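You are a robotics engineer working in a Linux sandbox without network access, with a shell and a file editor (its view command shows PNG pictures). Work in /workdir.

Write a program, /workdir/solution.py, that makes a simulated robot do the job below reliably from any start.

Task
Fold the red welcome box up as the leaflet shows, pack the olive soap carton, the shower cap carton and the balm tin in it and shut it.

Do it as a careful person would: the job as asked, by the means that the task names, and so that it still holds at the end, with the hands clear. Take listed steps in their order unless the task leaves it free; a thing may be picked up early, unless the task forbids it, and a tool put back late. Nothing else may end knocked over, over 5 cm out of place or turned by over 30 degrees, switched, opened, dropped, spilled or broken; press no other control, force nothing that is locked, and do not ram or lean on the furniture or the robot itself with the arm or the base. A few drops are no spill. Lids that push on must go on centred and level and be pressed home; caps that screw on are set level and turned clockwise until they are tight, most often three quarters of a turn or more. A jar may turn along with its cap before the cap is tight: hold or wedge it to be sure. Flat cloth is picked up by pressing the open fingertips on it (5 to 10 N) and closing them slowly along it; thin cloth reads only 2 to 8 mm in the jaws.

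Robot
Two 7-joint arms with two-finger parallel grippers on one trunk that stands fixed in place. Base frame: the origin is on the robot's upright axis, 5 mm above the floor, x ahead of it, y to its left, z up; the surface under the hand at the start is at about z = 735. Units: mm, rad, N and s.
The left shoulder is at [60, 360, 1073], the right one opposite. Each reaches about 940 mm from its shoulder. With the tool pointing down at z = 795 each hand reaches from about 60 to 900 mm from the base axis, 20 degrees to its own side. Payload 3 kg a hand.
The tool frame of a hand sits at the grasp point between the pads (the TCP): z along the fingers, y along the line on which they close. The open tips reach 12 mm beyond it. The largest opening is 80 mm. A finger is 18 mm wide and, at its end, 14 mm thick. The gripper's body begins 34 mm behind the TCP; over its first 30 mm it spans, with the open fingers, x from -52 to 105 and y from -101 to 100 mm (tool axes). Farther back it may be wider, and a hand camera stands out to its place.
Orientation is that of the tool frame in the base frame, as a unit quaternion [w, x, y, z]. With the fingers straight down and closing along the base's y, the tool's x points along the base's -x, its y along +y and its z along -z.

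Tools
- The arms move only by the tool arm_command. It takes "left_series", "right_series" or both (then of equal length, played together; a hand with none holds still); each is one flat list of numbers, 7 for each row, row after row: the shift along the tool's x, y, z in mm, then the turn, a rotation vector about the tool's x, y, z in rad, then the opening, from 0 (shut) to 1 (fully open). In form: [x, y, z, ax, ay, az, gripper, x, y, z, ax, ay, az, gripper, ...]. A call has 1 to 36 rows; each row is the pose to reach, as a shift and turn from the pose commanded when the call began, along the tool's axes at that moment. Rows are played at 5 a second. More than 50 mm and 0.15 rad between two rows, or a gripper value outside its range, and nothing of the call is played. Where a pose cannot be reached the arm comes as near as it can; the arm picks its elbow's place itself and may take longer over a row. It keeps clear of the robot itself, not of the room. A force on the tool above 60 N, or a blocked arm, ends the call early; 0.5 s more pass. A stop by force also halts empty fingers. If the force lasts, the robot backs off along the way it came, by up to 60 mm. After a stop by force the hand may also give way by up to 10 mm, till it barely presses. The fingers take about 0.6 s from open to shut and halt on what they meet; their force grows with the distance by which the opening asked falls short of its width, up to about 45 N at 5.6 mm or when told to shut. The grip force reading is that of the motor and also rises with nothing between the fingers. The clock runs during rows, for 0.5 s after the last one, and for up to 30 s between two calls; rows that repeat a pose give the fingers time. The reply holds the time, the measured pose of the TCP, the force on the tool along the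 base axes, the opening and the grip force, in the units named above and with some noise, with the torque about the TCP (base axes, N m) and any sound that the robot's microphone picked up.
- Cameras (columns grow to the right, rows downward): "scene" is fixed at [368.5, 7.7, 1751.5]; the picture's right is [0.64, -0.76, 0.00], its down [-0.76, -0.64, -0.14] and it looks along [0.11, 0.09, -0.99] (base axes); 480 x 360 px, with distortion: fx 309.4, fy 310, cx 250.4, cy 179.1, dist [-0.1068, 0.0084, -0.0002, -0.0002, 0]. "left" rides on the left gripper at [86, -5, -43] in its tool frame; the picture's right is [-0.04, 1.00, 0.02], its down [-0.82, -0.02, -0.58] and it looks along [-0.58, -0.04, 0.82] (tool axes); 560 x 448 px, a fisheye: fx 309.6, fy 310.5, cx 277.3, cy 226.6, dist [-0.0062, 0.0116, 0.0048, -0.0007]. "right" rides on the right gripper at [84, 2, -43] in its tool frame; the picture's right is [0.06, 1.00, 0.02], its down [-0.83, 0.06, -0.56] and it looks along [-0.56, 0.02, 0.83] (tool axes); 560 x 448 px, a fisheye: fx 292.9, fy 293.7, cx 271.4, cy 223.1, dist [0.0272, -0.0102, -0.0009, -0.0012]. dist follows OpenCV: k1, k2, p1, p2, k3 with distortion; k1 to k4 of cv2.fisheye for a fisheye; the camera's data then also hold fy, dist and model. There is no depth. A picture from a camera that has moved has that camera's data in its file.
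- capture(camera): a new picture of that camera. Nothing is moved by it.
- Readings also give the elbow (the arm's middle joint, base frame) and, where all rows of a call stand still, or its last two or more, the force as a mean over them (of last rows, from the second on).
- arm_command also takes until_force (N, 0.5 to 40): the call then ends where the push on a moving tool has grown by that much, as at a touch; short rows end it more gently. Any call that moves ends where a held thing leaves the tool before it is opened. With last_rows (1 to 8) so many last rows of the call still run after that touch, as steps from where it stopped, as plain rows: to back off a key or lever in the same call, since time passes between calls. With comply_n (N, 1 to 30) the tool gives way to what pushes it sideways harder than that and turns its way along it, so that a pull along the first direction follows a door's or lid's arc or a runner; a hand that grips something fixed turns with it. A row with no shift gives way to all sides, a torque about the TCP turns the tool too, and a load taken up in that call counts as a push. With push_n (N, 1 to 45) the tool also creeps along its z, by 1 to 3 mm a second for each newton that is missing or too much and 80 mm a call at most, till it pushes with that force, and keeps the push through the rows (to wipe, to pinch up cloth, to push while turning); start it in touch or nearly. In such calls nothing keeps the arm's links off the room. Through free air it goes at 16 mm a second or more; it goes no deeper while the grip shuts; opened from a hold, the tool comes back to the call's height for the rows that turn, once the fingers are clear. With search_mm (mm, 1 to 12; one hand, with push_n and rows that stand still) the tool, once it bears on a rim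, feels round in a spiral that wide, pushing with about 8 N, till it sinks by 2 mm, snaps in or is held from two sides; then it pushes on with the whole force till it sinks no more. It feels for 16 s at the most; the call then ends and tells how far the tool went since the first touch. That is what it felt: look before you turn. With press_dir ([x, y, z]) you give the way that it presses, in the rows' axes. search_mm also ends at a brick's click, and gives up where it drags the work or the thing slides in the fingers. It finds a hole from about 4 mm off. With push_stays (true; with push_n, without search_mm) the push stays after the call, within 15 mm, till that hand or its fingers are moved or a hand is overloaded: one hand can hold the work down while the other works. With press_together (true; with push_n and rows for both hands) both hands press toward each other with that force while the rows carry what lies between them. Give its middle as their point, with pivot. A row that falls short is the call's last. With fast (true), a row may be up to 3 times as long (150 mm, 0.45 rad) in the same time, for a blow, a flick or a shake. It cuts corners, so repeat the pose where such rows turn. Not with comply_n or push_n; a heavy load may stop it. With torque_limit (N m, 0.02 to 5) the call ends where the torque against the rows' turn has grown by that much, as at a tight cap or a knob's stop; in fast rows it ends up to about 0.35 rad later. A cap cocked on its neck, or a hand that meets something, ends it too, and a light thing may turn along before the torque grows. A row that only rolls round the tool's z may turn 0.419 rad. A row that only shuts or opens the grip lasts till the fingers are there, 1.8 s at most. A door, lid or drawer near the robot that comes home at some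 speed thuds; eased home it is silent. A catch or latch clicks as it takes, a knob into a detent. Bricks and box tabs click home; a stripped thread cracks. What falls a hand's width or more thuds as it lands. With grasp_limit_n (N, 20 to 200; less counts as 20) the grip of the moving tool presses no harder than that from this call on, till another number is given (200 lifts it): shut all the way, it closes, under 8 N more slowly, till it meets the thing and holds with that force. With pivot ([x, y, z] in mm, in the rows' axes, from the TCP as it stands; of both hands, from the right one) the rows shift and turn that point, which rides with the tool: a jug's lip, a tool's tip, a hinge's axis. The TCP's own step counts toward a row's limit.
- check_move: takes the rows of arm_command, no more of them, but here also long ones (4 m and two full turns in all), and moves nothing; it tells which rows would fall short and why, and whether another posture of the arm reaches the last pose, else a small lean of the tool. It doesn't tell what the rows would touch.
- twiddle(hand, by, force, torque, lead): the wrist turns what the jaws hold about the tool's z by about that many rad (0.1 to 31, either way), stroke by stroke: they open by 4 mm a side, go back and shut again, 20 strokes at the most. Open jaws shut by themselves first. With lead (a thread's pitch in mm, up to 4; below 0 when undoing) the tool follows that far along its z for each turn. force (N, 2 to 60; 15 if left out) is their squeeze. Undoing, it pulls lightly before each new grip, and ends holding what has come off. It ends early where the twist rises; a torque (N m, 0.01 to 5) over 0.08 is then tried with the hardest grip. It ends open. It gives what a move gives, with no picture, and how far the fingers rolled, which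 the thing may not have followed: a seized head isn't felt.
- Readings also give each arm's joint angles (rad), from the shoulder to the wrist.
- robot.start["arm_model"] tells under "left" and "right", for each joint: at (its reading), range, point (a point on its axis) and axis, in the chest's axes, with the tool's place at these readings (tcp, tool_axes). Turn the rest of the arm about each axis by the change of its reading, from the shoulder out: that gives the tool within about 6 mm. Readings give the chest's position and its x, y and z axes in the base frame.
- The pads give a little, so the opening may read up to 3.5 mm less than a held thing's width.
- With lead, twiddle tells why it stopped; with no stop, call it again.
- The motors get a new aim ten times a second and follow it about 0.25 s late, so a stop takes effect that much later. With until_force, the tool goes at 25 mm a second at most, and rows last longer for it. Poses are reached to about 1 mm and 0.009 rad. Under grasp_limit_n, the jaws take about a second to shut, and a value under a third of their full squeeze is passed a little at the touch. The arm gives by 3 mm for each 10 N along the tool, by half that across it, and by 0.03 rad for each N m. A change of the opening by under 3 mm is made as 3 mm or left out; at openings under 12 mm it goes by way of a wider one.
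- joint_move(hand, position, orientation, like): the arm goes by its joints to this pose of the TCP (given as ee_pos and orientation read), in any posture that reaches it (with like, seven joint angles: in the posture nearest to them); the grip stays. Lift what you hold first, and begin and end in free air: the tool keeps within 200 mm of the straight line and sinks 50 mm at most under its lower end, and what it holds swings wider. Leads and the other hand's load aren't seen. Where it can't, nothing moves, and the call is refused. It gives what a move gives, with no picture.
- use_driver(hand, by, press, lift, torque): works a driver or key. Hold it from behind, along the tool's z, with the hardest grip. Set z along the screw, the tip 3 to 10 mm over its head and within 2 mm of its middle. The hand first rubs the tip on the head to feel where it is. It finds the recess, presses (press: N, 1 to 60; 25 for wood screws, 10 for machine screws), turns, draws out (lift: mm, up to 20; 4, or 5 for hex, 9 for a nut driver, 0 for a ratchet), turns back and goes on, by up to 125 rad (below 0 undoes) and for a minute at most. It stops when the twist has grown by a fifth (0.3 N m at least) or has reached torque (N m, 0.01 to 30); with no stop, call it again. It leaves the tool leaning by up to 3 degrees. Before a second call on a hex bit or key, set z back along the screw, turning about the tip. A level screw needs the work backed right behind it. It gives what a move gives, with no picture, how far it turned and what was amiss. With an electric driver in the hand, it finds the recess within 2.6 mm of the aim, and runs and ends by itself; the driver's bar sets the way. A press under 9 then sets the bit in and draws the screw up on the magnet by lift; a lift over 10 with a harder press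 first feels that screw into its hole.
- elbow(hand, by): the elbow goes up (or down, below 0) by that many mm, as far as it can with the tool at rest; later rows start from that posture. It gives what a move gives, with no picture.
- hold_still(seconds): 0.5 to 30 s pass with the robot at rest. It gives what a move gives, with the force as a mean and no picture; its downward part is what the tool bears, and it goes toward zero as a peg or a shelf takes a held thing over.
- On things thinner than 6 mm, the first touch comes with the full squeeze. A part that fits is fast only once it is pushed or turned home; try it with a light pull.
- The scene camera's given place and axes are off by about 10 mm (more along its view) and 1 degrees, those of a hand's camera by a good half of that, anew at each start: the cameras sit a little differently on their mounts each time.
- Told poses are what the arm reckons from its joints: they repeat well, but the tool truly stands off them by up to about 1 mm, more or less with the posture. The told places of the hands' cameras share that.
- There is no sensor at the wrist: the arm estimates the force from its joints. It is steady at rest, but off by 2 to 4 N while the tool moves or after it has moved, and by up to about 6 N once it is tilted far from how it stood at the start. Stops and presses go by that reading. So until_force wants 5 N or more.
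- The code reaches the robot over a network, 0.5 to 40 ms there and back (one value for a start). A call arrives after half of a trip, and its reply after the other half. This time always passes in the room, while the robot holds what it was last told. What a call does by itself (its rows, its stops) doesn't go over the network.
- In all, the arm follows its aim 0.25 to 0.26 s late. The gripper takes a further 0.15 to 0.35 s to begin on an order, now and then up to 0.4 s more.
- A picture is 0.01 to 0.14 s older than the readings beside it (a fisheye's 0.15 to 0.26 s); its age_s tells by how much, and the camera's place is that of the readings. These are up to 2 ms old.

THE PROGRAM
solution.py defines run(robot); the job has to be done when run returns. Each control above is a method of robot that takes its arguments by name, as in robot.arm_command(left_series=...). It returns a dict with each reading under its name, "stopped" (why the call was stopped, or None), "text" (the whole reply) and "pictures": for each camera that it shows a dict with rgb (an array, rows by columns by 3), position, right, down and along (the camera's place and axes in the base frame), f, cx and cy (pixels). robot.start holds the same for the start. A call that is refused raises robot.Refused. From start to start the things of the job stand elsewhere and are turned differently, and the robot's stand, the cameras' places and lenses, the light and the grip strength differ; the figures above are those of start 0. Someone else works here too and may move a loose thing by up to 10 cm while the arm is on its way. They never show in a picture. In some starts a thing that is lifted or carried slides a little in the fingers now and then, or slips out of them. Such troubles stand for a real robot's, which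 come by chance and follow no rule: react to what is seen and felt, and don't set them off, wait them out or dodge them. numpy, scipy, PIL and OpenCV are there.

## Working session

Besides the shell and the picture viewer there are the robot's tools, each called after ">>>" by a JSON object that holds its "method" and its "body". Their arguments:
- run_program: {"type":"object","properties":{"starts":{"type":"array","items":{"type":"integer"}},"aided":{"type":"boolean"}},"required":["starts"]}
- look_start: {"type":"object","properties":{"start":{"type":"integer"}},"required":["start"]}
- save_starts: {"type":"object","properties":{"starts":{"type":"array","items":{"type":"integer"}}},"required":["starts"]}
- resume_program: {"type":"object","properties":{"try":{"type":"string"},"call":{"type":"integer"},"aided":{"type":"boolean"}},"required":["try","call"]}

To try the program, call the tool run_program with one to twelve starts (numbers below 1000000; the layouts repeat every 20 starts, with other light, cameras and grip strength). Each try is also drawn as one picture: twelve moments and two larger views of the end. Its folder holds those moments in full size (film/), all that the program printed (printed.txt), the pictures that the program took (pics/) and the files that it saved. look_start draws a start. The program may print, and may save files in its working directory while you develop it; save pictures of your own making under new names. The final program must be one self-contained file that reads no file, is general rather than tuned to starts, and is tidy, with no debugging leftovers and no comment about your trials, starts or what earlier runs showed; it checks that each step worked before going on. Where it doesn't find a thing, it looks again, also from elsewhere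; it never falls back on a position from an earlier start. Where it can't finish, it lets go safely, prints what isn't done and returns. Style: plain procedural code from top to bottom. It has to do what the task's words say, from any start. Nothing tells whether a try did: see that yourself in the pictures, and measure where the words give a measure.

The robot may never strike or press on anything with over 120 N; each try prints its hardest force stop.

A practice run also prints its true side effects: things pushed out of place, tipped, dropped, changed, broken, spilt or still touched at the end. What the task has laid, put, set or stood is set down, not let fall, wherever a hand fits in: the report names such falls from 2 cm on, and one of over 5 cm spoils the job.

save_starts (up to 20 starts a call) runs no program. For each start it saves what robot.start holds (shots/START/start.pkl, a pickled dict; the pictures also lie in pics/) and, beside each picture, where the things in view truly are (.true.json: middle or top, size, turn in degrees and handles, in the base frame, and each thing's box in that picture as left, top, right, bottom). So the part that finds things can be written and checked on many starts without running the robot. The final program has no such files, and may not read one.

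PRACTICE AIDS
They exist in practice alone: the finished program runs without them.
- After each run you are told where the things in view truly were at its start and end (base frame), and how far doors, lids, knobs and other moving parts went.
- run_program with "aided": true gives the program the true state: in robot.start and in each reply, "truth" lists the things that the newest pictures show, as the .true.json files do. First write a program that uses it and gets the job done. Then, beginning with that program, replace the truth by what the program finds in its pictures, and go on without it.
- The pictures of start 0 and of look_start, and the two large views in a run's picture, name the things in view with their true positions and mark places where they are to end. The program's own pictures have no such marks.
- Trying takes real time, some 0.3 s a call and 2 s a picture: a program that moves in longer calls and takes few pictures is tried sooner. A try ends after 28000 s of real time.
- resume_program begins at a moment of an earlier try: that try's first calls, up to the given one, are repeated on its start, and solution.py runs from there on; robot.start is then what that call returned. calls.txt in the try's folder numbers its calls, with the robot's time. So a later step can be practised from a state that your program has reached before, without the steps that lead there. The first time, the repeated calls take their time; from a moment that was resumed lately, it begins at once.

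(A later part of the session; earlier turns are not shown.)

```bash
cd /workdir && wc -l src/*.py dev/*.py && cat src/10_head.py src/20_geom.py src/30_motion.py
```

```text
   106 src/10_head.py
    83 src/20_geom.py
   165 src/30_motion.py
   264 src/40_see.py
   175 src/50_place.py
   303 src/60_fold.py
   170 src/70_pack.py
    73 src/80_shut.py
    44 src/90_run.py
    17 dev/arm.py
    10 dev/build.py
    38 dev/c1.py
    20 dev/c2.py
    15 dev/c3.py
    12 dev/c4.py
    22 dev/c5.py
    26 dev/e1.py
    35 dev/e2.py
    35 dev/e3.py
    29 dev/e4.py
    33 dev/e5.py
    34 dev/e5b.py
    30 dev/e6.py
    30 dev/e7.py
    38 dev/e8.py
    40 dev/e8b.py
    12 dev/ed.py
    47 dev/geo.py
    10 dev/joints.py
   116 dev/lib0.py
    20 dev/m1.py
    43 dev/m2.py
    12 dev/m3.py
    22 dev/maps.py
    16 dev/p1.py
    10 dev/p2.py
    26 dev/p3.py
    84 dev/shim.py
    39 dev/show.py
    13 dev/t1.py
    10 dev/t2.py
    25 dev/v.py
    23 dev/vis0.py
    12 dev/x1.py
  2387 total
"""Fold the red welcome box as its leaflet shows, pack the three toiletries in it and shut it.

Lengths are in mm, angles in degrees and forces in N.  The box frame has its origin on the table
under the middle of the base; u runs toward the box's right side, v toward the lid and z up.
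A hand's pose is (middle of the fingertips, rotation matrix, opening).
"""
import re

import cv2
import numpy as np
from scipy import ndimage
from scipy.optimize import least_squares
from scipy.spatial.transform import Rotation

HANDS = ("left", "right")
SIDE = {"left": 1, "right": -1}
SHOULDER = {"left": np.array([60.0, 360.0]), "right": np.array([60.0, -360.0])}
MID_HEADING = {"left": 110.0, "right": 260.0}
ELBOW_TUCKED_IN = [1.1, -0.1, -0.6, 2.3, 0.0, 0.9, 0.5]
DOWN = np.diag([1.0, -1.0, -1.0])
UP = np.array([0.0, 0.0, 1.0])
TIP = 12.0
CARD = 3.0
DOUBLE_WALL = 10.2
FLOOR = 3.5
GRIP_HEIGHT = 8.0
BITE = 4.5
CELL = 4.0
MAP_X = np.arange(100.0, 1050.0, CELL)
MAP_Y = np.arange(-500.0, 800.0, CELL)


def mirrored(outline):
    return [(-u, v) for u, v in outline[::-1]]


def symmetric(half):
    return half + mirrored(half)


def around(outline):
    """Points all along an outline, so close together that no other thing fits between them."""
    sides = zip(np.array(outline, float), np.roll(outline, -1, axis=0))
    return [point for start, end in sides for point in np.linspace(start, end, int(np.linalg.norm(end - start) / 40) + 1, endpoint=False)]


def clear(points, room):
    return [(u, v, room, -np.inf) for u, v in points]


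def backed(points, depth):
    return [(u, v, -np.inf, depth) for u, v in points]


SIDE_WALL = [(86.5, -63.1), (137.7, -63.1), (137.7, 63.1), (86.5, 63.1)]
FRONT_EAR = [(89.5, -123.1), (126.2, -123.1), (136.2, -103.1), (136.2, -63.1), (89.5, -63.1)]
BACK_EAR = [(89.5, 63.1), (136.2, 63.1), (136.2, 101.1), (126.2, 121.1), (89.5, 121.1)]
WING = [(82.3, 125.0), (96.3, 132.5), (106.3, 141.5), (116.3, 155.5), (126.3, 174.5), (126.3, 220.5), (82.3, 235.5)]

# name: (parent, a point of the crease, the way from the crease into the panel, outline in the flat blank)
PANELS = {
    "base": (None, (0, 0), (0, 0), symmetric([(86.5, -66.6), (86.5, 66.6)])),
    "side+": ("base", (86.5, 0), (1, 0), SIDE_WALL),
    "side-": ("base", (-86.5, 0), (-1, 0), mirrored(SIDE_WALL)),
    "front ear+": ("side+", (0, -63.1), (0, -1), FRONT_EAR),
    "front ear-": ("side-", (0, -63.1), (0, -1), mirrored(FRONT_EAR)),
    "back ear+": ("side+", (0, 63.1), (0, 1), BACK_EAR),
    "back ear-": ("side-", (0, 63.1), (0, 1), mirrored(BACK_EAR)),
    "front wall": ("base", (0, -66.6), (0, -1), symmetric([(87.5, -117.6), (87.5, -66.6)])),
    "wall top": ("front wall", (0, -117.6), (0, -1), symmetric([(87.5, -124.4), (87.5, -117.6)])),
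    "inner wall": ("wall top", (0, -124.4), (0, -1), symmetric([(81.0, -174.0), (83.7, -124.4)])),
    "back wall": ("base", (0, 66.6), (0, 1), symmetric([(87.5, 66.6), (87.5, 117.5)])),
    "lid": ("back wall", (0, 117.5), (0, 1), symmetric([(83.8, 117.5), (83.8, 240.6)])),
    "wing+": ("lid", (82.3, 0), (1, 0), WING),
    "wing-": ("lid", (-82.3, 0), (-1, 0), mirrored(WING)),
    "flap": ("lid", (0, 240.6), (0, 1), symmetric([(78.0, 240.6), (66.0, 285.5)])),
}
MARK = {1: "+", -1: "-"}

LID_RIM = [(88, 117), (126, 175), (126, 220), (66, 286)]
FLAT_NEEDS = clear(around(symmetric([(86, -176), (136, -123), (136, 121)] + LID_RIM[2:])), 28) + backed([(0, 55)], 55)
CHANNEL_NEEDS = clear(around(symmetric([(88, -176)] + LID_RIM)), 22) + backed([(0, 55)], 55)
TRAY_NEEDS = clear(around(symmetric([(88, -70)] + LID_RIM)), 22) + backed([(0, 55)], 55)
TIPPED_NEEDS = clear(around(symmetric([(88, -45)] + LID_RIM[:3] + [(78, 260)])), 22) + backed([(0, 120)], 55)

# job: (the box's turns, the best first; the room and table that the box needs; what the hands need; where the wrists get to)
STATIONS = {
    "walls": ((65, 55, 75, 85), FLAT_NEEDS, clear([(-215, -65), (215, 65), (-175, 0)], 15) + clear([(276, -31), (242, 117), (220, -90)], -15) + backed(symmetric([(60, 25)]), 25),
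              {"left": [(180, 35), (140, 75), (110, -110)], "right": [(-130, -35), (-110, -110), (-110, 110), (-94, 0)]}),
    "front": ((15, -10, 0, 25, 35, 45), CHANNEL_NEEDS, clear([(-24, -262), (24, -194)], 34) + clear([(195, 60)], 0) + backed([(-87, -66)], 60),
              {"left": [(86, 123), (86, -170)], "right": [(0, -228), (30, -60)]}),
    "back": ((5, -10, 15, 25, 35), TRAY_NEEDS, clear([(195, -60), (195, 150)], 0) + backed([(-40, 66), (0, 180)], 50),
             {"left": [(86, -170), (86, 280), (0, 400), (0, 136)], "right": [(-150, 80)]}),
    "wings": ((70, 60, 80, 50, 40), TIPPED_NEEDS, clear([(-204, 132), (204, 262), (-165, 197)], 15) + clear([(265, 166), (231, 314)], -15) + backed(symmetric([(46, 230)]), 25),
              {"left": [(170, 230), (110, 230), (0, 245)], "right": [(-170, 165), (-100, 165)]}),
    "lid": ((10, -10, 0, 20, 30, 40), TRAY_NEEDS, clear([(-86, -180), (130, 0)], 5) + backed([(0, 0), (0, 150)], 60) + backed([(-87, -66)], 10),
            {"left": [(-28, 400), (-28, 50), (0, 350)], "right": [(55, 0), (-86, -220)]}),
}

# name: (usual size, hue as an angle in the plane of tints, its place along u in the box)
ITEMS = {"olive soap carton": ((62, 42, 20), 243, -3), "shower cap carton": ((60, 40, 18), 125, -52), "balm tin": ((44, 44, 18), 305, 49)}
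WHITE_AGAINST_TABLE = np.array([0.25, 0.0])

state = {}


# ---------------------------------------------------------------- geometry

def sind(angle):
    return np.sin(np.radians(angle))


def cosd(angle):
    return np.cos(np.radians(angle))


def wrap(angle, middle=0.0):
    return (angle - middle + 180.0) % 360.0 - 180.0 + middle


def bearing(way):
    return np.degrees(np.arctan2(way[1], way[0]))


def level(heading):
    return np.array([cosd(heading), sind(heading), 0.0])


def turn(axis, angle):
    return cv2.Rodrigues(np.asarray(axis, float) * np.radians(angle))[0]


def attitude(heading, lean=(0.0, 0.0)):
    """A hand that points down, its camera toward `heading`, its wrist leaning by `lean` along the two level axes."""
    return turn((-lean[1], lean[0], 0.0), 1.0) @ turn(UP, heading) @ DOWN


def heading_and_lean(hand, rotation):
    """The inverse of attitude(), with the heading in the range that this hand's wrist can turn through."""
    wrist = -rotation[:, 2]
    sideways = np.hypot(wrist[0], wrist[1])
    lean = wrist[:2] / max(sideways, 1e-9) * np.degrees(np.arctan2(sideways, wrist[2]))
    upright = turn((lean[1], -lean[0], 0.0), 1.0) @ rotation
    return np.array([wrap(bearing(upright[:, 0]), MID_HEADING[hand]), lean[0], lean[1]])


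def to_world(point, box=None):
    box = box or state["box"]
    return np.asarray(point, float) @ turn(UP, box["yaw"]).T + [box["x"], box["y"], box["z"]]


def to_box(point):
    box = state["box"]
    return (np.asarray(point, float) - [box["x"], box["y"], box["z"]]) @ turn(UP, box["yaw"])


def pose(point, rotation, opening, spot=(0.0, 0.0, 0.0)):
    """The hand's pose that puts `spot` of the fingers (tool axes) on `point`; point and rotation in the box frame."""
    return to_world(np.asarray(point, float) - rotation @ np.asarray(spot, float)), turn(UP, state["box"]["yaw"]) @ rotation, opening


def shifted(start, by, opening=None):
    return start[0] + by, start[1], start[2] if opening is None else opening


def backward(distance):
    return distance * level(state["box"]["yaw"] + 90)


def panel_frames(box):
    """For each panel the rotation and shift that take it from the flat blank (mid-card at z = 0) into the world."""
    rotation = turn(UP, box["yaw"]) @ turn((-1, 0, 0), box["tipped"])
    pivot = np.array([0.0, 66.6, 0.0])
    frames = {"base": (rotation, to_world(pivot + UP * CARD / 2, box) - rotation @ pivot)}
    for name, (parent, crease, way, _) in PANELS.items():
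        if parent:
            rotation, shift = frames[parent]
            folded = rotation @ turn((way[1], -way[0], 0), box[name])
            point = np.array([crease[0], crease[1], 0.0])
            frames[name] = (folded, shift + (rotation - folded) @ point)
    return frames


def panel_point(name, u, v, above=0.0):
    """Where a point of the flat blank is now, in the box frame."""
    rotation, shift = panel_frames(state["box"])[name]
    return to_box(rotation @ np.array([u, v, above]) + shift)


# ---------------------------------------------------------------- moving

def measured(hand):
    reply = state["reply"]
    w, x, y, z = reply[hand + "_orientation"]
    rotation = Rotation.from_quat([x, y, z, w]).as_matrix()
    return np.array(reply[hand + "_ee_pos"]) + TIP * rotation[:, 2], rotation, reply[hand + "_gripper_width"]


def force_on(hand):
    return np.array(state["reply"][hand + "_contact_force"])


def send(rows, **options):
    """Play poses (per hand, equally many) as rows.  Tells how it ended: "done", "stopped" or "short".

    Card that folds away between the jaws ends a call as a lost thing would, so the rows go on after such a stop.
    """
    first = 0
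    while first < len(next(iter(rows.values()))):
        series = {}
        for hand, poses in rows.items():
            tip, axes, _ = state[hand]
            numbers = []
            for point, rotation, opening in poses[first:first + 36]:
                numbers += list(axes.T @ (point - TIP * rotation[:, 2] - tip + TIP * axes[:, 2]))
                numbers += list(Rotation.from_matrix(axes.T @ rotation).as_rotvec())
                numbers.append(np.clip(opening / 80.0, 0.0, 1.0))
            series[hand + "_series"] = [float(number) for number in numbers]
        reply = state["reply"] = state["robot"].arm_command(**series, **options)
        state["clicks"] += reply["text"].count("click")
        short = [hand for hand in rows if hand + " hand out of reach" in reply["text"]]
        for hand, poses in rows.items():
            begin, end = state[hand], poses[first:first + 36][-1]
            if hand in short or "now the measured one" in reply["text"]:
                state[hand] = measured(hand)[:2] + (end[2],)
            elif reply["stopped"]:
                state[hand] = nearest_on_path([begin] + poses[first:first + 36], measured(hand)[0])
            else:
                state[hand] = end
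        if "left the tool" in (reply["stopped"] or ""):
            first += int(re.search(r"row (\d+)", reply["stopped"]).group(1))
        elif reply["stopped"] or short:
            return "stopped" if reply["stopped"] else "short"
        else:
            first += 36
    return "done"


def nearest_on_path(poses, point):
    feet = []
    for begin, end in zip(poses, poses[1:]):
        way = end[0] - begin[0]
        feet.append((begin[0] + way * np.clip((point - begin[0]) @ way / max(way @ way, 1e-9), 0, 1), end[1], end[2]))
    return min(feet, key=lambda foot: np.linalg.norm(foot[0] - point))


def follow(paths, speed=200.0, spin=38.0, wait=0, **options):
    """Lead the hands through their waypoints together, at `speed` mm/s and `spin` degrees/s at most."""
    rows = {hand: [] for hand in paths}
    last = {hand: state[hand] for hand in paths}
    for index in range(max(len(path) for path in paths.values())):
        goal = {hand: path[min(index, len(path) - 1)] for hand, path in paths.items()}
        begin = {hand: heading_and_lean(hand, last[hand][1]) for hand in paths}
        change = {hand: heading_and_lean(hand, goal[hand][1]) - begin[hand] for hand in paths}
        seconds = max(max(np.linalg.norm(goal[hand][0] - last[hand][0]) / speed, np.linalg.norm(change[hand]) / spin) for hand in paths)
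        steps = max(1, int(np.ceil(5 * seconds - 0.05)))
        for hand in paths:
            for part in np.arange(1, steps + 1) / steps:
                angles = begin[hand] + part * change[hand]
                rows[hand].append((last[hand][0] + part * (goal[hand][0] - last[hand][0]), attitude(angles[0], angles[1:]), goal[hand][2]))
        last = goal
    return send({hand: poses + poses[-1:] * wait for hand, poses in rows.items()}, **options)


def move(paths, **options):
    """Like follow(), for moves that have to get to their end."""
    outcome = follow(paths, **options)
    if outcome != "done":
        raise RuntimeError("a hand could not reach its place" if outcome == "short" else "a hand met something on its way")


def pause(seconds):
    state["reply"] = state["robot"].hold_still(seconds=seconds)


def set_jaws(hand, opening, **options):
    follow({hand: [shifted(state[hand], 0.0, opening)]}, wait=2, **options)
    return measured(hand)[2]


def settle(hands):
    """For hands at rest in free air: bring the pose that is kept for them into line with their readings."""
    for hand in hands:
        error = measured(hand)[0] - state[hand][0]
        state[hand] = shifted(state[hand], error * (1.0 if np.linalg.norm(error) > 2.5 else 0.3))


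def rise(hands, height=70.0):
    move({hand: [shifted(state[hand], (height - 5) * UP), shifted(state[hand], height * UP)] for hand in hands}, speed=150, wait=1)
    settle(hands)


def travel(goals, height):
    """Go up to `height` above the table, across, and down to the goals, the last bit slowly and by feel."""
    across, down = {}, {}
    for hand, goal in goals.items():
        top = max(state["box"]["z"] + height, goal[0][2])
        across[hand] = [shifted(state[hand], UP * max(0.0, top - state[hand][0][2])), shifted(goal, UP * (top - goal[0][2]))]
        if top > goal[0][2]:
            across[hand].append(shifted(goal, UP * min(20.0, top - goal[0][2])))
            down[hand] = [goal]
    move(across, wait=1)
    settle(goals)
    if down:
        move(down, speed=25, until_force=15)


def feel(ways, force=6.0, speed=10.0):
    """Move hands along their ways until one of them touches.  Tells whether it did."""
    return follow({hand: [shifted(state[hand], way)] for hand, way in ways.items()}, speed=speed, until_force=force) == "stopped"


def push_down(hand, force):
    """Go down, step by step, till the hand bears on something with this force."""
    for _ in range(10):
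        missing = force - force_on(hand)[2]
        if missing < 2 or follow({hand: [shifted(state[hand], -min(8.0, 1 + 0.45 * missing) * UP)]}, speed=20, wait=1) != "done":
            break


def set_posture(hand, like):
    """With the hand staying where it is, bring the arm into the posture nearest to these joint angles."""
    tip, rotation, _ = state[hand]
    try:
        state["reply"] = state["robot"].joint_move(hand=hand, position=(tip - TIP * rotation[:, 2]).tolist(), like=like,
                                                   orientation=np.roll(Rotation.from_matrix(rotation).as_quat(), 1).tolist())
        state[hand] = measured(hand)
    except state["robot"].Refused:
        print("The", hand, "arm keeps its posture.")


def untwist(hands):
    """Bring arms whose joints have wandered toward their ends back into their usual posture."""
    for hand in hands:
        angles = state["reply"][hand + "_joint angles"]
        usual = [0.3 - 0.3 * SIDE[hand], 0.1, 0.0, angles[3], 0.0, angles[5], angles[6]]
        if np.abs(np.subtract(angles, usual))[[0, 2, 4]].max() > 0.9:
            set_posture(hand, usual)


def park(hands):
    """Take hands up to their own sides."""
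    travel({hand: (np.array([470.0, 100 + 260 * SIDE[hand], state["box"]["z"] + 270]), attitude(180), 80) for hand in hands}, 270)
    untwist(hands)


def hold_down(hand, force, by=np.zeros(3)):
    """Press on what the fingertips touch, shifting them by `by`, and keep pressing."""
    for _ in range(2):
        down = [float(number) for number in state[hand][1].T @ -UP]
        follow({hand: [shifted(state[hand], by)]}, speed=10.0, wait=5, push_n=force, push_stays=True, press_dir=down)
        by = 0.17 * force_on(hand) * [1, 1, 0]
```

```bash
cd /workdir && cat src/60_fold.py
```

```text
# ---------------------------------------------------------------- folding

def leading_corner(rotation, way, opening=0.0):
    """The outer corner of the fingertips (tool axes) that lies farthest along `way`."""
    corners = [np.array([x, y * (opening / 2 + 13), 0.0]) for x in (-8.5, 8.5) for y in (-1, 1)]
    return max(corners, key=lambda corner: rotation @ corner @ way)


def facing_in(hand, lean=0.0):
    """A hand at its own side of the box, its camera and its wrist's lean pointing away from the other hand."""
    heading = 90 - 90 * SIDE[hand]
    return attitude(heading, lean * level(heading))


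def press(hand, force, by=(0.0, 0.0, 0.0)):
    """Lower the fingertips onto the card under them and hold it down, drawing it by `by` (box frame)."""
    if not feel({hand: -20 * UP}):
        raise RuntimeError("the card was not under the holding hand")
    hold_down(hand, force, to_world(by) - to_world((0, 0, 0)))


def folding_pose(fold, angle, radius, lean=0.0):
    """A finger's corner on the outer face of a panel that stands at `angle` about a crease on the table."""
    outward = level(fold["outward"])
    rotation = attitude(fold["heading"], lean * outward)
    along, normal = cosd(angle) * outward + sind(angle) * UP, sind(angle) * outward - cosd(angle) * UP
    spot = leading_corner(rotation, -normal if angle > 90 else -outward, fold["opening"])
    return pose(fold["crease"] + UP * CARD / 2 + radius * along + normal * CARD / 2, rotation, fold["opening"], spot)


def before_edge(fold):
    return shifted(folding_pose(fold, 0, fold["width"] + 9), 7 * UP)


def bite_edge(hand, fold, lifted):
    """Press a finger's upright corner into a flat panel's edge and lift that off the table, to the angle `lifted`."""
    outward = level(fold["outward"])
    if not feel({hand: -12 * UP}, speed=6) or to_box(measured(hand)[0])[2] > 4:
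        raise RuntimeError("the table was not felt before the card's edge")
    fold["crease"] = fold["crease"] + UP * to_box(state[hand][0])[2]
    move({hand: [folding_pose(fold, 0, fold["width"] - BITE - 1)]}, speed=12)
    fold["crease"] = fold["crease"] + outward * (outward @ (to_box(measured(hand)[0]) - to_box(folding_pose(fold, 0, fold["width"])[0])))
    move({hand: [folding_pose(fold, angle, fold["width"] - BITE) for angle in np.linspace(0, lifted, 7)]}, speed=12)


def carry_over(hand, fold, final, dwell):
    """Carry a lifted panel on past upright to `final`, let the crease set, and let the panel come back."""
    angles = np.append(np.arange(36, final, 6), final)
    radii = np.interp(angles, [50, 100], [fold["width"] - BITE, 31])
    move({hand: [folding_pose(fold, angle, radius, np.interp(angle, [40, 110], [0, 15])) for angle, radius in zip(angles, radii)]}, speed=30)
    pause(dwell)
    move({hand: [folding_pose(fold, angle, 33, 15) for angle in np.linspace(final, 65, 7)]}, speed=60)


def fold_up(hand, holder, panel, v, final, dwell):
    """Fold up this hand's side wall or wing, while the other hand holds down the panel that it hangs on."""
    sign = SIDE[hand]
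    _, crease, _, outline = PANELS[panel + "+"]
    fold = {"crease": np.array([sign * crease[0], v, 0]), "width": max(u for u, _ in outline) - crease[0],
            "outward": 90 - 90 * sign, "heading": 55 - 90 * sign, "opening": 72}
    aside, lean = (56, 10) if panel == "side" else (44, 15)
    travel({holder: pose((-sign * aside, v, CARD + 10), facing_in(holder, lean), 50), hand: before_edge(fold)}, 90)
    press(holder, 26)
    bite_edge(hand, fold, 30)
    carry_over(hand, fold, final, dwell)
    rise([hand])
    rise([holder], 90)
    state["box"][panel + MARK[sign]] = 0.57 * final


def fold_sides():
    for hand, holder in (HANDS, HANDS[::-1]):
        if state["box"]["side" + MARK[SIDE[hand]]] < 68:
            fold_up(hand, holder, "side", 0, 138, 10)
    look({"side+": (0, 100), "side-": (0, 100)})
    return min(state["box"]["side+"], state["box"]["side-"]) >= 68


def on_side_wall(hand, v, lean):
    """A hold astride this hand's side wall, leaning toward the lid: (panel, point, rotation)."""
    sign = SIDE[hand]
    return "side" + MARK[sign], (sign * 114, v, 0), turn((0, sign, 0), 90) @ attitude(90, (0, lean))


def on_flap():
    return "flap", (0, 262, 0), turn((-1, 0, 0), 90) @ DOWN


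def holding(hold, box, opening):
    rotation, shift = panel_frames(box)[hold[0]]
    return rotation @ hold[1] + shift, rotation @ hold[2], opening


def pinch(hand, hold, height=100.0, opening=44.0):
    ready = holding(hold, state["box"], opening)
    travel({hand: shifted(ready, -36 * ready[1][:, 2])}, height)
    move({hand: [ready]}, speed=25, until_force=15)
    if not 0.2 < set_jaws(hand, 0, grasp_limit_n=200) < 6:
        raise RuntimeError("the card is not in the jaws")


def let_go(hand, opening=36, back=70):
    set_jaws(hand, opening)
    move({hand: [shifted(state[hand], -back * state[hand][1][:, 2])]}, speed=120)


def lead(hand, hold, stages):
    move({hand: [holding(hold, stage, 0) for stage in stages]}, speed=70, spin=21)
    state["box"] = stages[-1]


def carry(hand, hold, goal):
    """Tip or fold the box by the panel that the hand holds, till its angles are as `goal` says."""
    box = state["box"]
    count = 1 + int(max(abs(goal[key] - box[key]) for key in goal) / 8)
    lead(hand, hold, [dict(box, **{key: box[key] + step / count * (goal[key] - box[key]) for key in goal}) for step in range(1, count + 1)])


def slide_to(job, hold):
    """Slide the box, by the panel that the left hand holds, to the best place for a job."""
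    lead("left", hold, sliding_way(best_place(job), STATIONS[job][1])[1:])


def fold_ear(hand, end, final):
    """Sweep the ear at the front (end -1) or back (end 1) of this hand's side wall round to `final`.

    The fingers lean away from the ear, so that only their tips push it, low down, where it doesn't tilt the wall.
    """
    sign = SIDE[hand]
    crease = panel_point("side" + MARK[sign], sign * 104, end * 63.1)
    path = []
    for angle in np.append(-35, np.linspace(0, final, 15)):
        along, normal = np.array([-sign * sind(angle), end * cosd(angle), 0]), np.array([sign * cosd(angle), end * sind(angle), 0])
        rotation = attitude(90 - 90 * sign, (sign * np.interp(angle, [0, 90, 130, 160], [7, 18, 18, 6]), end * np.interp(angle, [0, 60, 100, 140], [5, 15, 15, 8])))
        spot = (np.interp(angle, [70, 110], [-8.5, 8.5]), sign * end * np.interp(angle, [0, 40], [3, 13]), 0)
        lift = np.interp(angle, [10, 90], [0, 12])
        path.append(pose(crease + 40 * along + normal * CARD / 2 + lift * UP, rotation, 0, spot))
    travel({hand: path[0]}, 75)
    move({hand: path}, speed=60)
    pause(3)
    move({hand: path[:7:-2]}, speed=100)
    rise([hand], 55)
    state["box"][("front ear" if end < 0 else "back ear") + MARK[sign]] = 85.0


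def fold_ears_of(hand, holder):
    hold = on_side_wall(holder, 0, 20)
    travel({hand: pose((SIDE[hand] * 170, -50, 100), facing_in(hand, 6), 0)}, 80)
    state["box"][hold[0]] = 76.0
    pinch(holder, hold)
    for end in (-1, 1):
        fold_ear(hand, end, 160)
    travel({hand: pose((SIDE[hand] * 190, 0, 100), facing_in(hand, 6), 0)}, 80)
    carry(holder, hold, {hold[0]: 92})
    let_go(holder)
    state["box"].update({hold[0]: 80.0, "side" + MARK[SIDE[hand]]: 70.0})


def fold_ears():
    ears = [name for name in PANELS if "ear" in name]
    for hand, holder in (HANDS[::-1], HANDS):
        if min(state["box"][name] for name in ears if name.endswith(MARK[SIDE[hand]])) < 45:
            fold_ears_of(hand, holder)
    look({name: (0, 100) for name in ears + ["side+", "side-"]}, 20)
    return min(state["box"][name] for name in ears) >= 45


def rolling_pose(fold, wall, roll, radius, heading, lean, opening=None):
    """The inner finger on the inner wall's outer face, with the front wall at `wall` and the rest bent over by `roll`.

    Without an opening given, the outer finger lies against the upright front wall.
    """
    def way(angle):
        return np.array([0, -cosd(angle), sind(angle)])

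    knuckle = UP * CARD / 2 + 51 * way(wall) + 6.8 * way(wall + min(0.83 * roll, 93))
    normal = way(wall + roll - 90)
    rotation = attitude(heading, lean * level(-90))
    corner = knuckle + radius * way(wall + roll) + normal * CARD / 2
    inner = corner - 13 * rotation[:, 1]
    if wall + roll > 120:
        inner += normal * max(0.0, (corner - inner) @ normal)
    if opening is None:
        opening = (inner[1] + 2) / cosd(lean)
    return pose(fold["crease"] + inner, rotation, opening, (8.5, opening / 2, 0))


def raise_front(fold):
    """Stand the front wall up against the ears and bend its top over, pushing close above it, so that its lower crease gives."""
    travel({"right": before_edge(fold)}, 90)
    bite_edge("right", fold, 12)
    move({"right": [folding_pose(fold, angle, fold["width"] - np.interp(angle, [12, 45], [BITE, 2])) for angle in range(15, 61, 5)]}, speed=25)
    stages = [(66, 0, 44, 152, 6), (72, 0, 43, 162, 13), (78, 0, 40, 172, 19), (80, 0, 30, 180, 22), (80, 0, 13, 180, 22), (90, 0, 13, 180, 22)]
    move({"right": [rolling_pose(fold, *stage, 70) for stage in stages]}, speed=30, spin=20)
    move({"right": [rolling_pose(fold, 90, roll, np.interp(roll, [50, 90], [13, 36]), 180, 22, 70) for roll in range(10, 91, 10)]}, speed=12)


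def astride_front(fold, opening, height):
    return pose(fold["crease"] + [8.5, opening / 2 - 2, height], attitude(180), opening)


def roll_front(fold):
    """Roll the inner wall down over the ears, and take it and the front wall deep into the jaws."""
    move({"right": [rolling_pose(fold, 90, 100, 44, 180, 22, opening) for opening in np.linspace(62, 43, 6)]}, speed=8, spin=12)
    let_go("left", 30, 130)
    move({"right": [rolling_pose(fold, 90, roll, radius, 180, lean) for roll, radius, lean in np.linspace((100, 44, 22), (150, 37, 0), 11)]}, speed=10, spin=10)
    move({"right": [astride_front(fold, *stage) for stage in ((32, 24), (38, 20), (40, 12))]}, speed=10, wait=2)
    move({"right": [astride_front(fold, opening, 12) for opening in range(36, 11, -4)]}, speed=5)


def squeeze_front(tries):
    """Squeeze the inner wall against the ears, with a new grip each time that it sticks on the floor.  Tells whether it is there."""
    for _ in range(tries - 1):
        width = set_jaws("right", 0, grasp_limit_n=200)
        if width < DOUBLE_WALL:
            return True
        set_jaws("right", width + 7)
    return set_jaws("right", 0) < DOUBLE_WALL


def lock_front(fold):
    """Bring the inner wall over its slots and push it down with the palm, gripping lightly, till both tabs click home."""
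    state["clicks"] = 0
    for force in (35, 42, 50, 50, 50):
        if squeeze_front(5):
            follow({"right": [astride_front(fold, 14, 12)]}, wait=2)
            push_down("right", 9)
            squeeze_front(3)
            set_jaws("right", 0, grasp_limit_n=20)
            push_down("right", force)
        follow({"right": [astride_front(fold, 20, 12)]}, wait=2)
        if state["clicks"] > 1:
            push_down("right", 25)
            break
    follow({"right": [shifted(astride_front(fold, 40, 14), 0.0, 60)]}, wait=2)
    rise(["right"], 100)
    state["box"].update({name: 90.0 for name in ("front wall", "wall top", "inner wall", "side+", "side-", "front ear+", "front ear-")})


def fold_front():
    fold = {"crease": np.array([20.0, -66.6, 0]), "width": 107.4, "outward": -90, "heading": 145, "opening": 70}
    hold = on_side_wall("left", 34, 28)
    travel({"right": pose((-160, -140, 150), attitude(180), 70)}, 150)
    state["box"]["side+"] = 90.0
    pinch("left", hold)
    slide_to("front", hold)
    raise_front(fold)
    roll_front(fold)
    lock_front(fold)
    look({"front wall": (0, 90)}, 20)
    return state["clicks"] > 0 and state["box"]["front wall"] > 80


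def fold_back():
    """Tip the tray over its back crease, so that the table folds the back wall, and set it down again."""
    hold = on_side_wall("left", -25, -35)
    park(HANDS)
    pinch("left", hold)
    slide_to("back", hold)
    carry("left", hold, {"tipped": 92, "back wall": 92})
    pause(6)
    carry("left", hold, {"tipped": 0, "back wall": 52})
    let_go("left", 30, 100)
    look({"back wall": (0, 70)}, 80)
    return state["box"]["back wall"] > 25


def fold_flap():
    """Take the raised lid by its flap, lay it flat, bend the flap over and turn the wings toward the hands."""
    park(HANDS)
    pinch("left", on_flap(), 230)
    carry("left", on_flap(), {"tipped": state["box"]["back wall"], "lid": 0, "flap": 90})
    carry("left", on_flap(), {"flap": 116})
    pause(4)
    carry("left", on_flap(), {"flap": 88})
    slide_to("wings", on_flap())
    let_go("left", 56)
    state["box"]["flap"] = 70.0
    look({"back wall": (0, 70), "tipped": (0, 70), "flap": (0, 100)}, 150)
    return state["box"]["flap"] > 45 and abs(state["box"]["back wall"] - state["box"]["tipped"]) < 6


def fold_wings():
    for hand, holder in (HANDS, HANDS[::-1]):
        if state["box"]["wing" + MARK[SIDE[hand]]] < 82:
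            fold_up(hand, holder, "wing", 197, 162, 5)
    look({"back wall": (0, 70), "tipped": (0, 70), "flap": (0, 100), "wing+": (0, 115), "wing-": (0, 115)}, 150)
    return min(state["box"]["wing+"], state["box"]["wing-"]) >= 82


def set_tray_down():
    """Turn the box by its flap so that its front is toward the right hand, and rock it back onto its base."""
    park(HANDS)
    state["box"]["flap"] = 86.0
    pinch("left", on_flap(), 150, 60)
    slide_to("lid", on_flap())
    carry("left", on_flap(), {"tipped": 0, "flap": 70})
    let_go("left")
    look({"back wall": (0, 70), "tipped": (0, 70), "flap": (0, 100)}, 80)
    upright = state["box"]["tipped"] < 5
    if upright:
        state["box"].update({"back wall": state["box"]["back wall"] - state["box"]["tipped"], "tipped": 0.0})
    return upright
```

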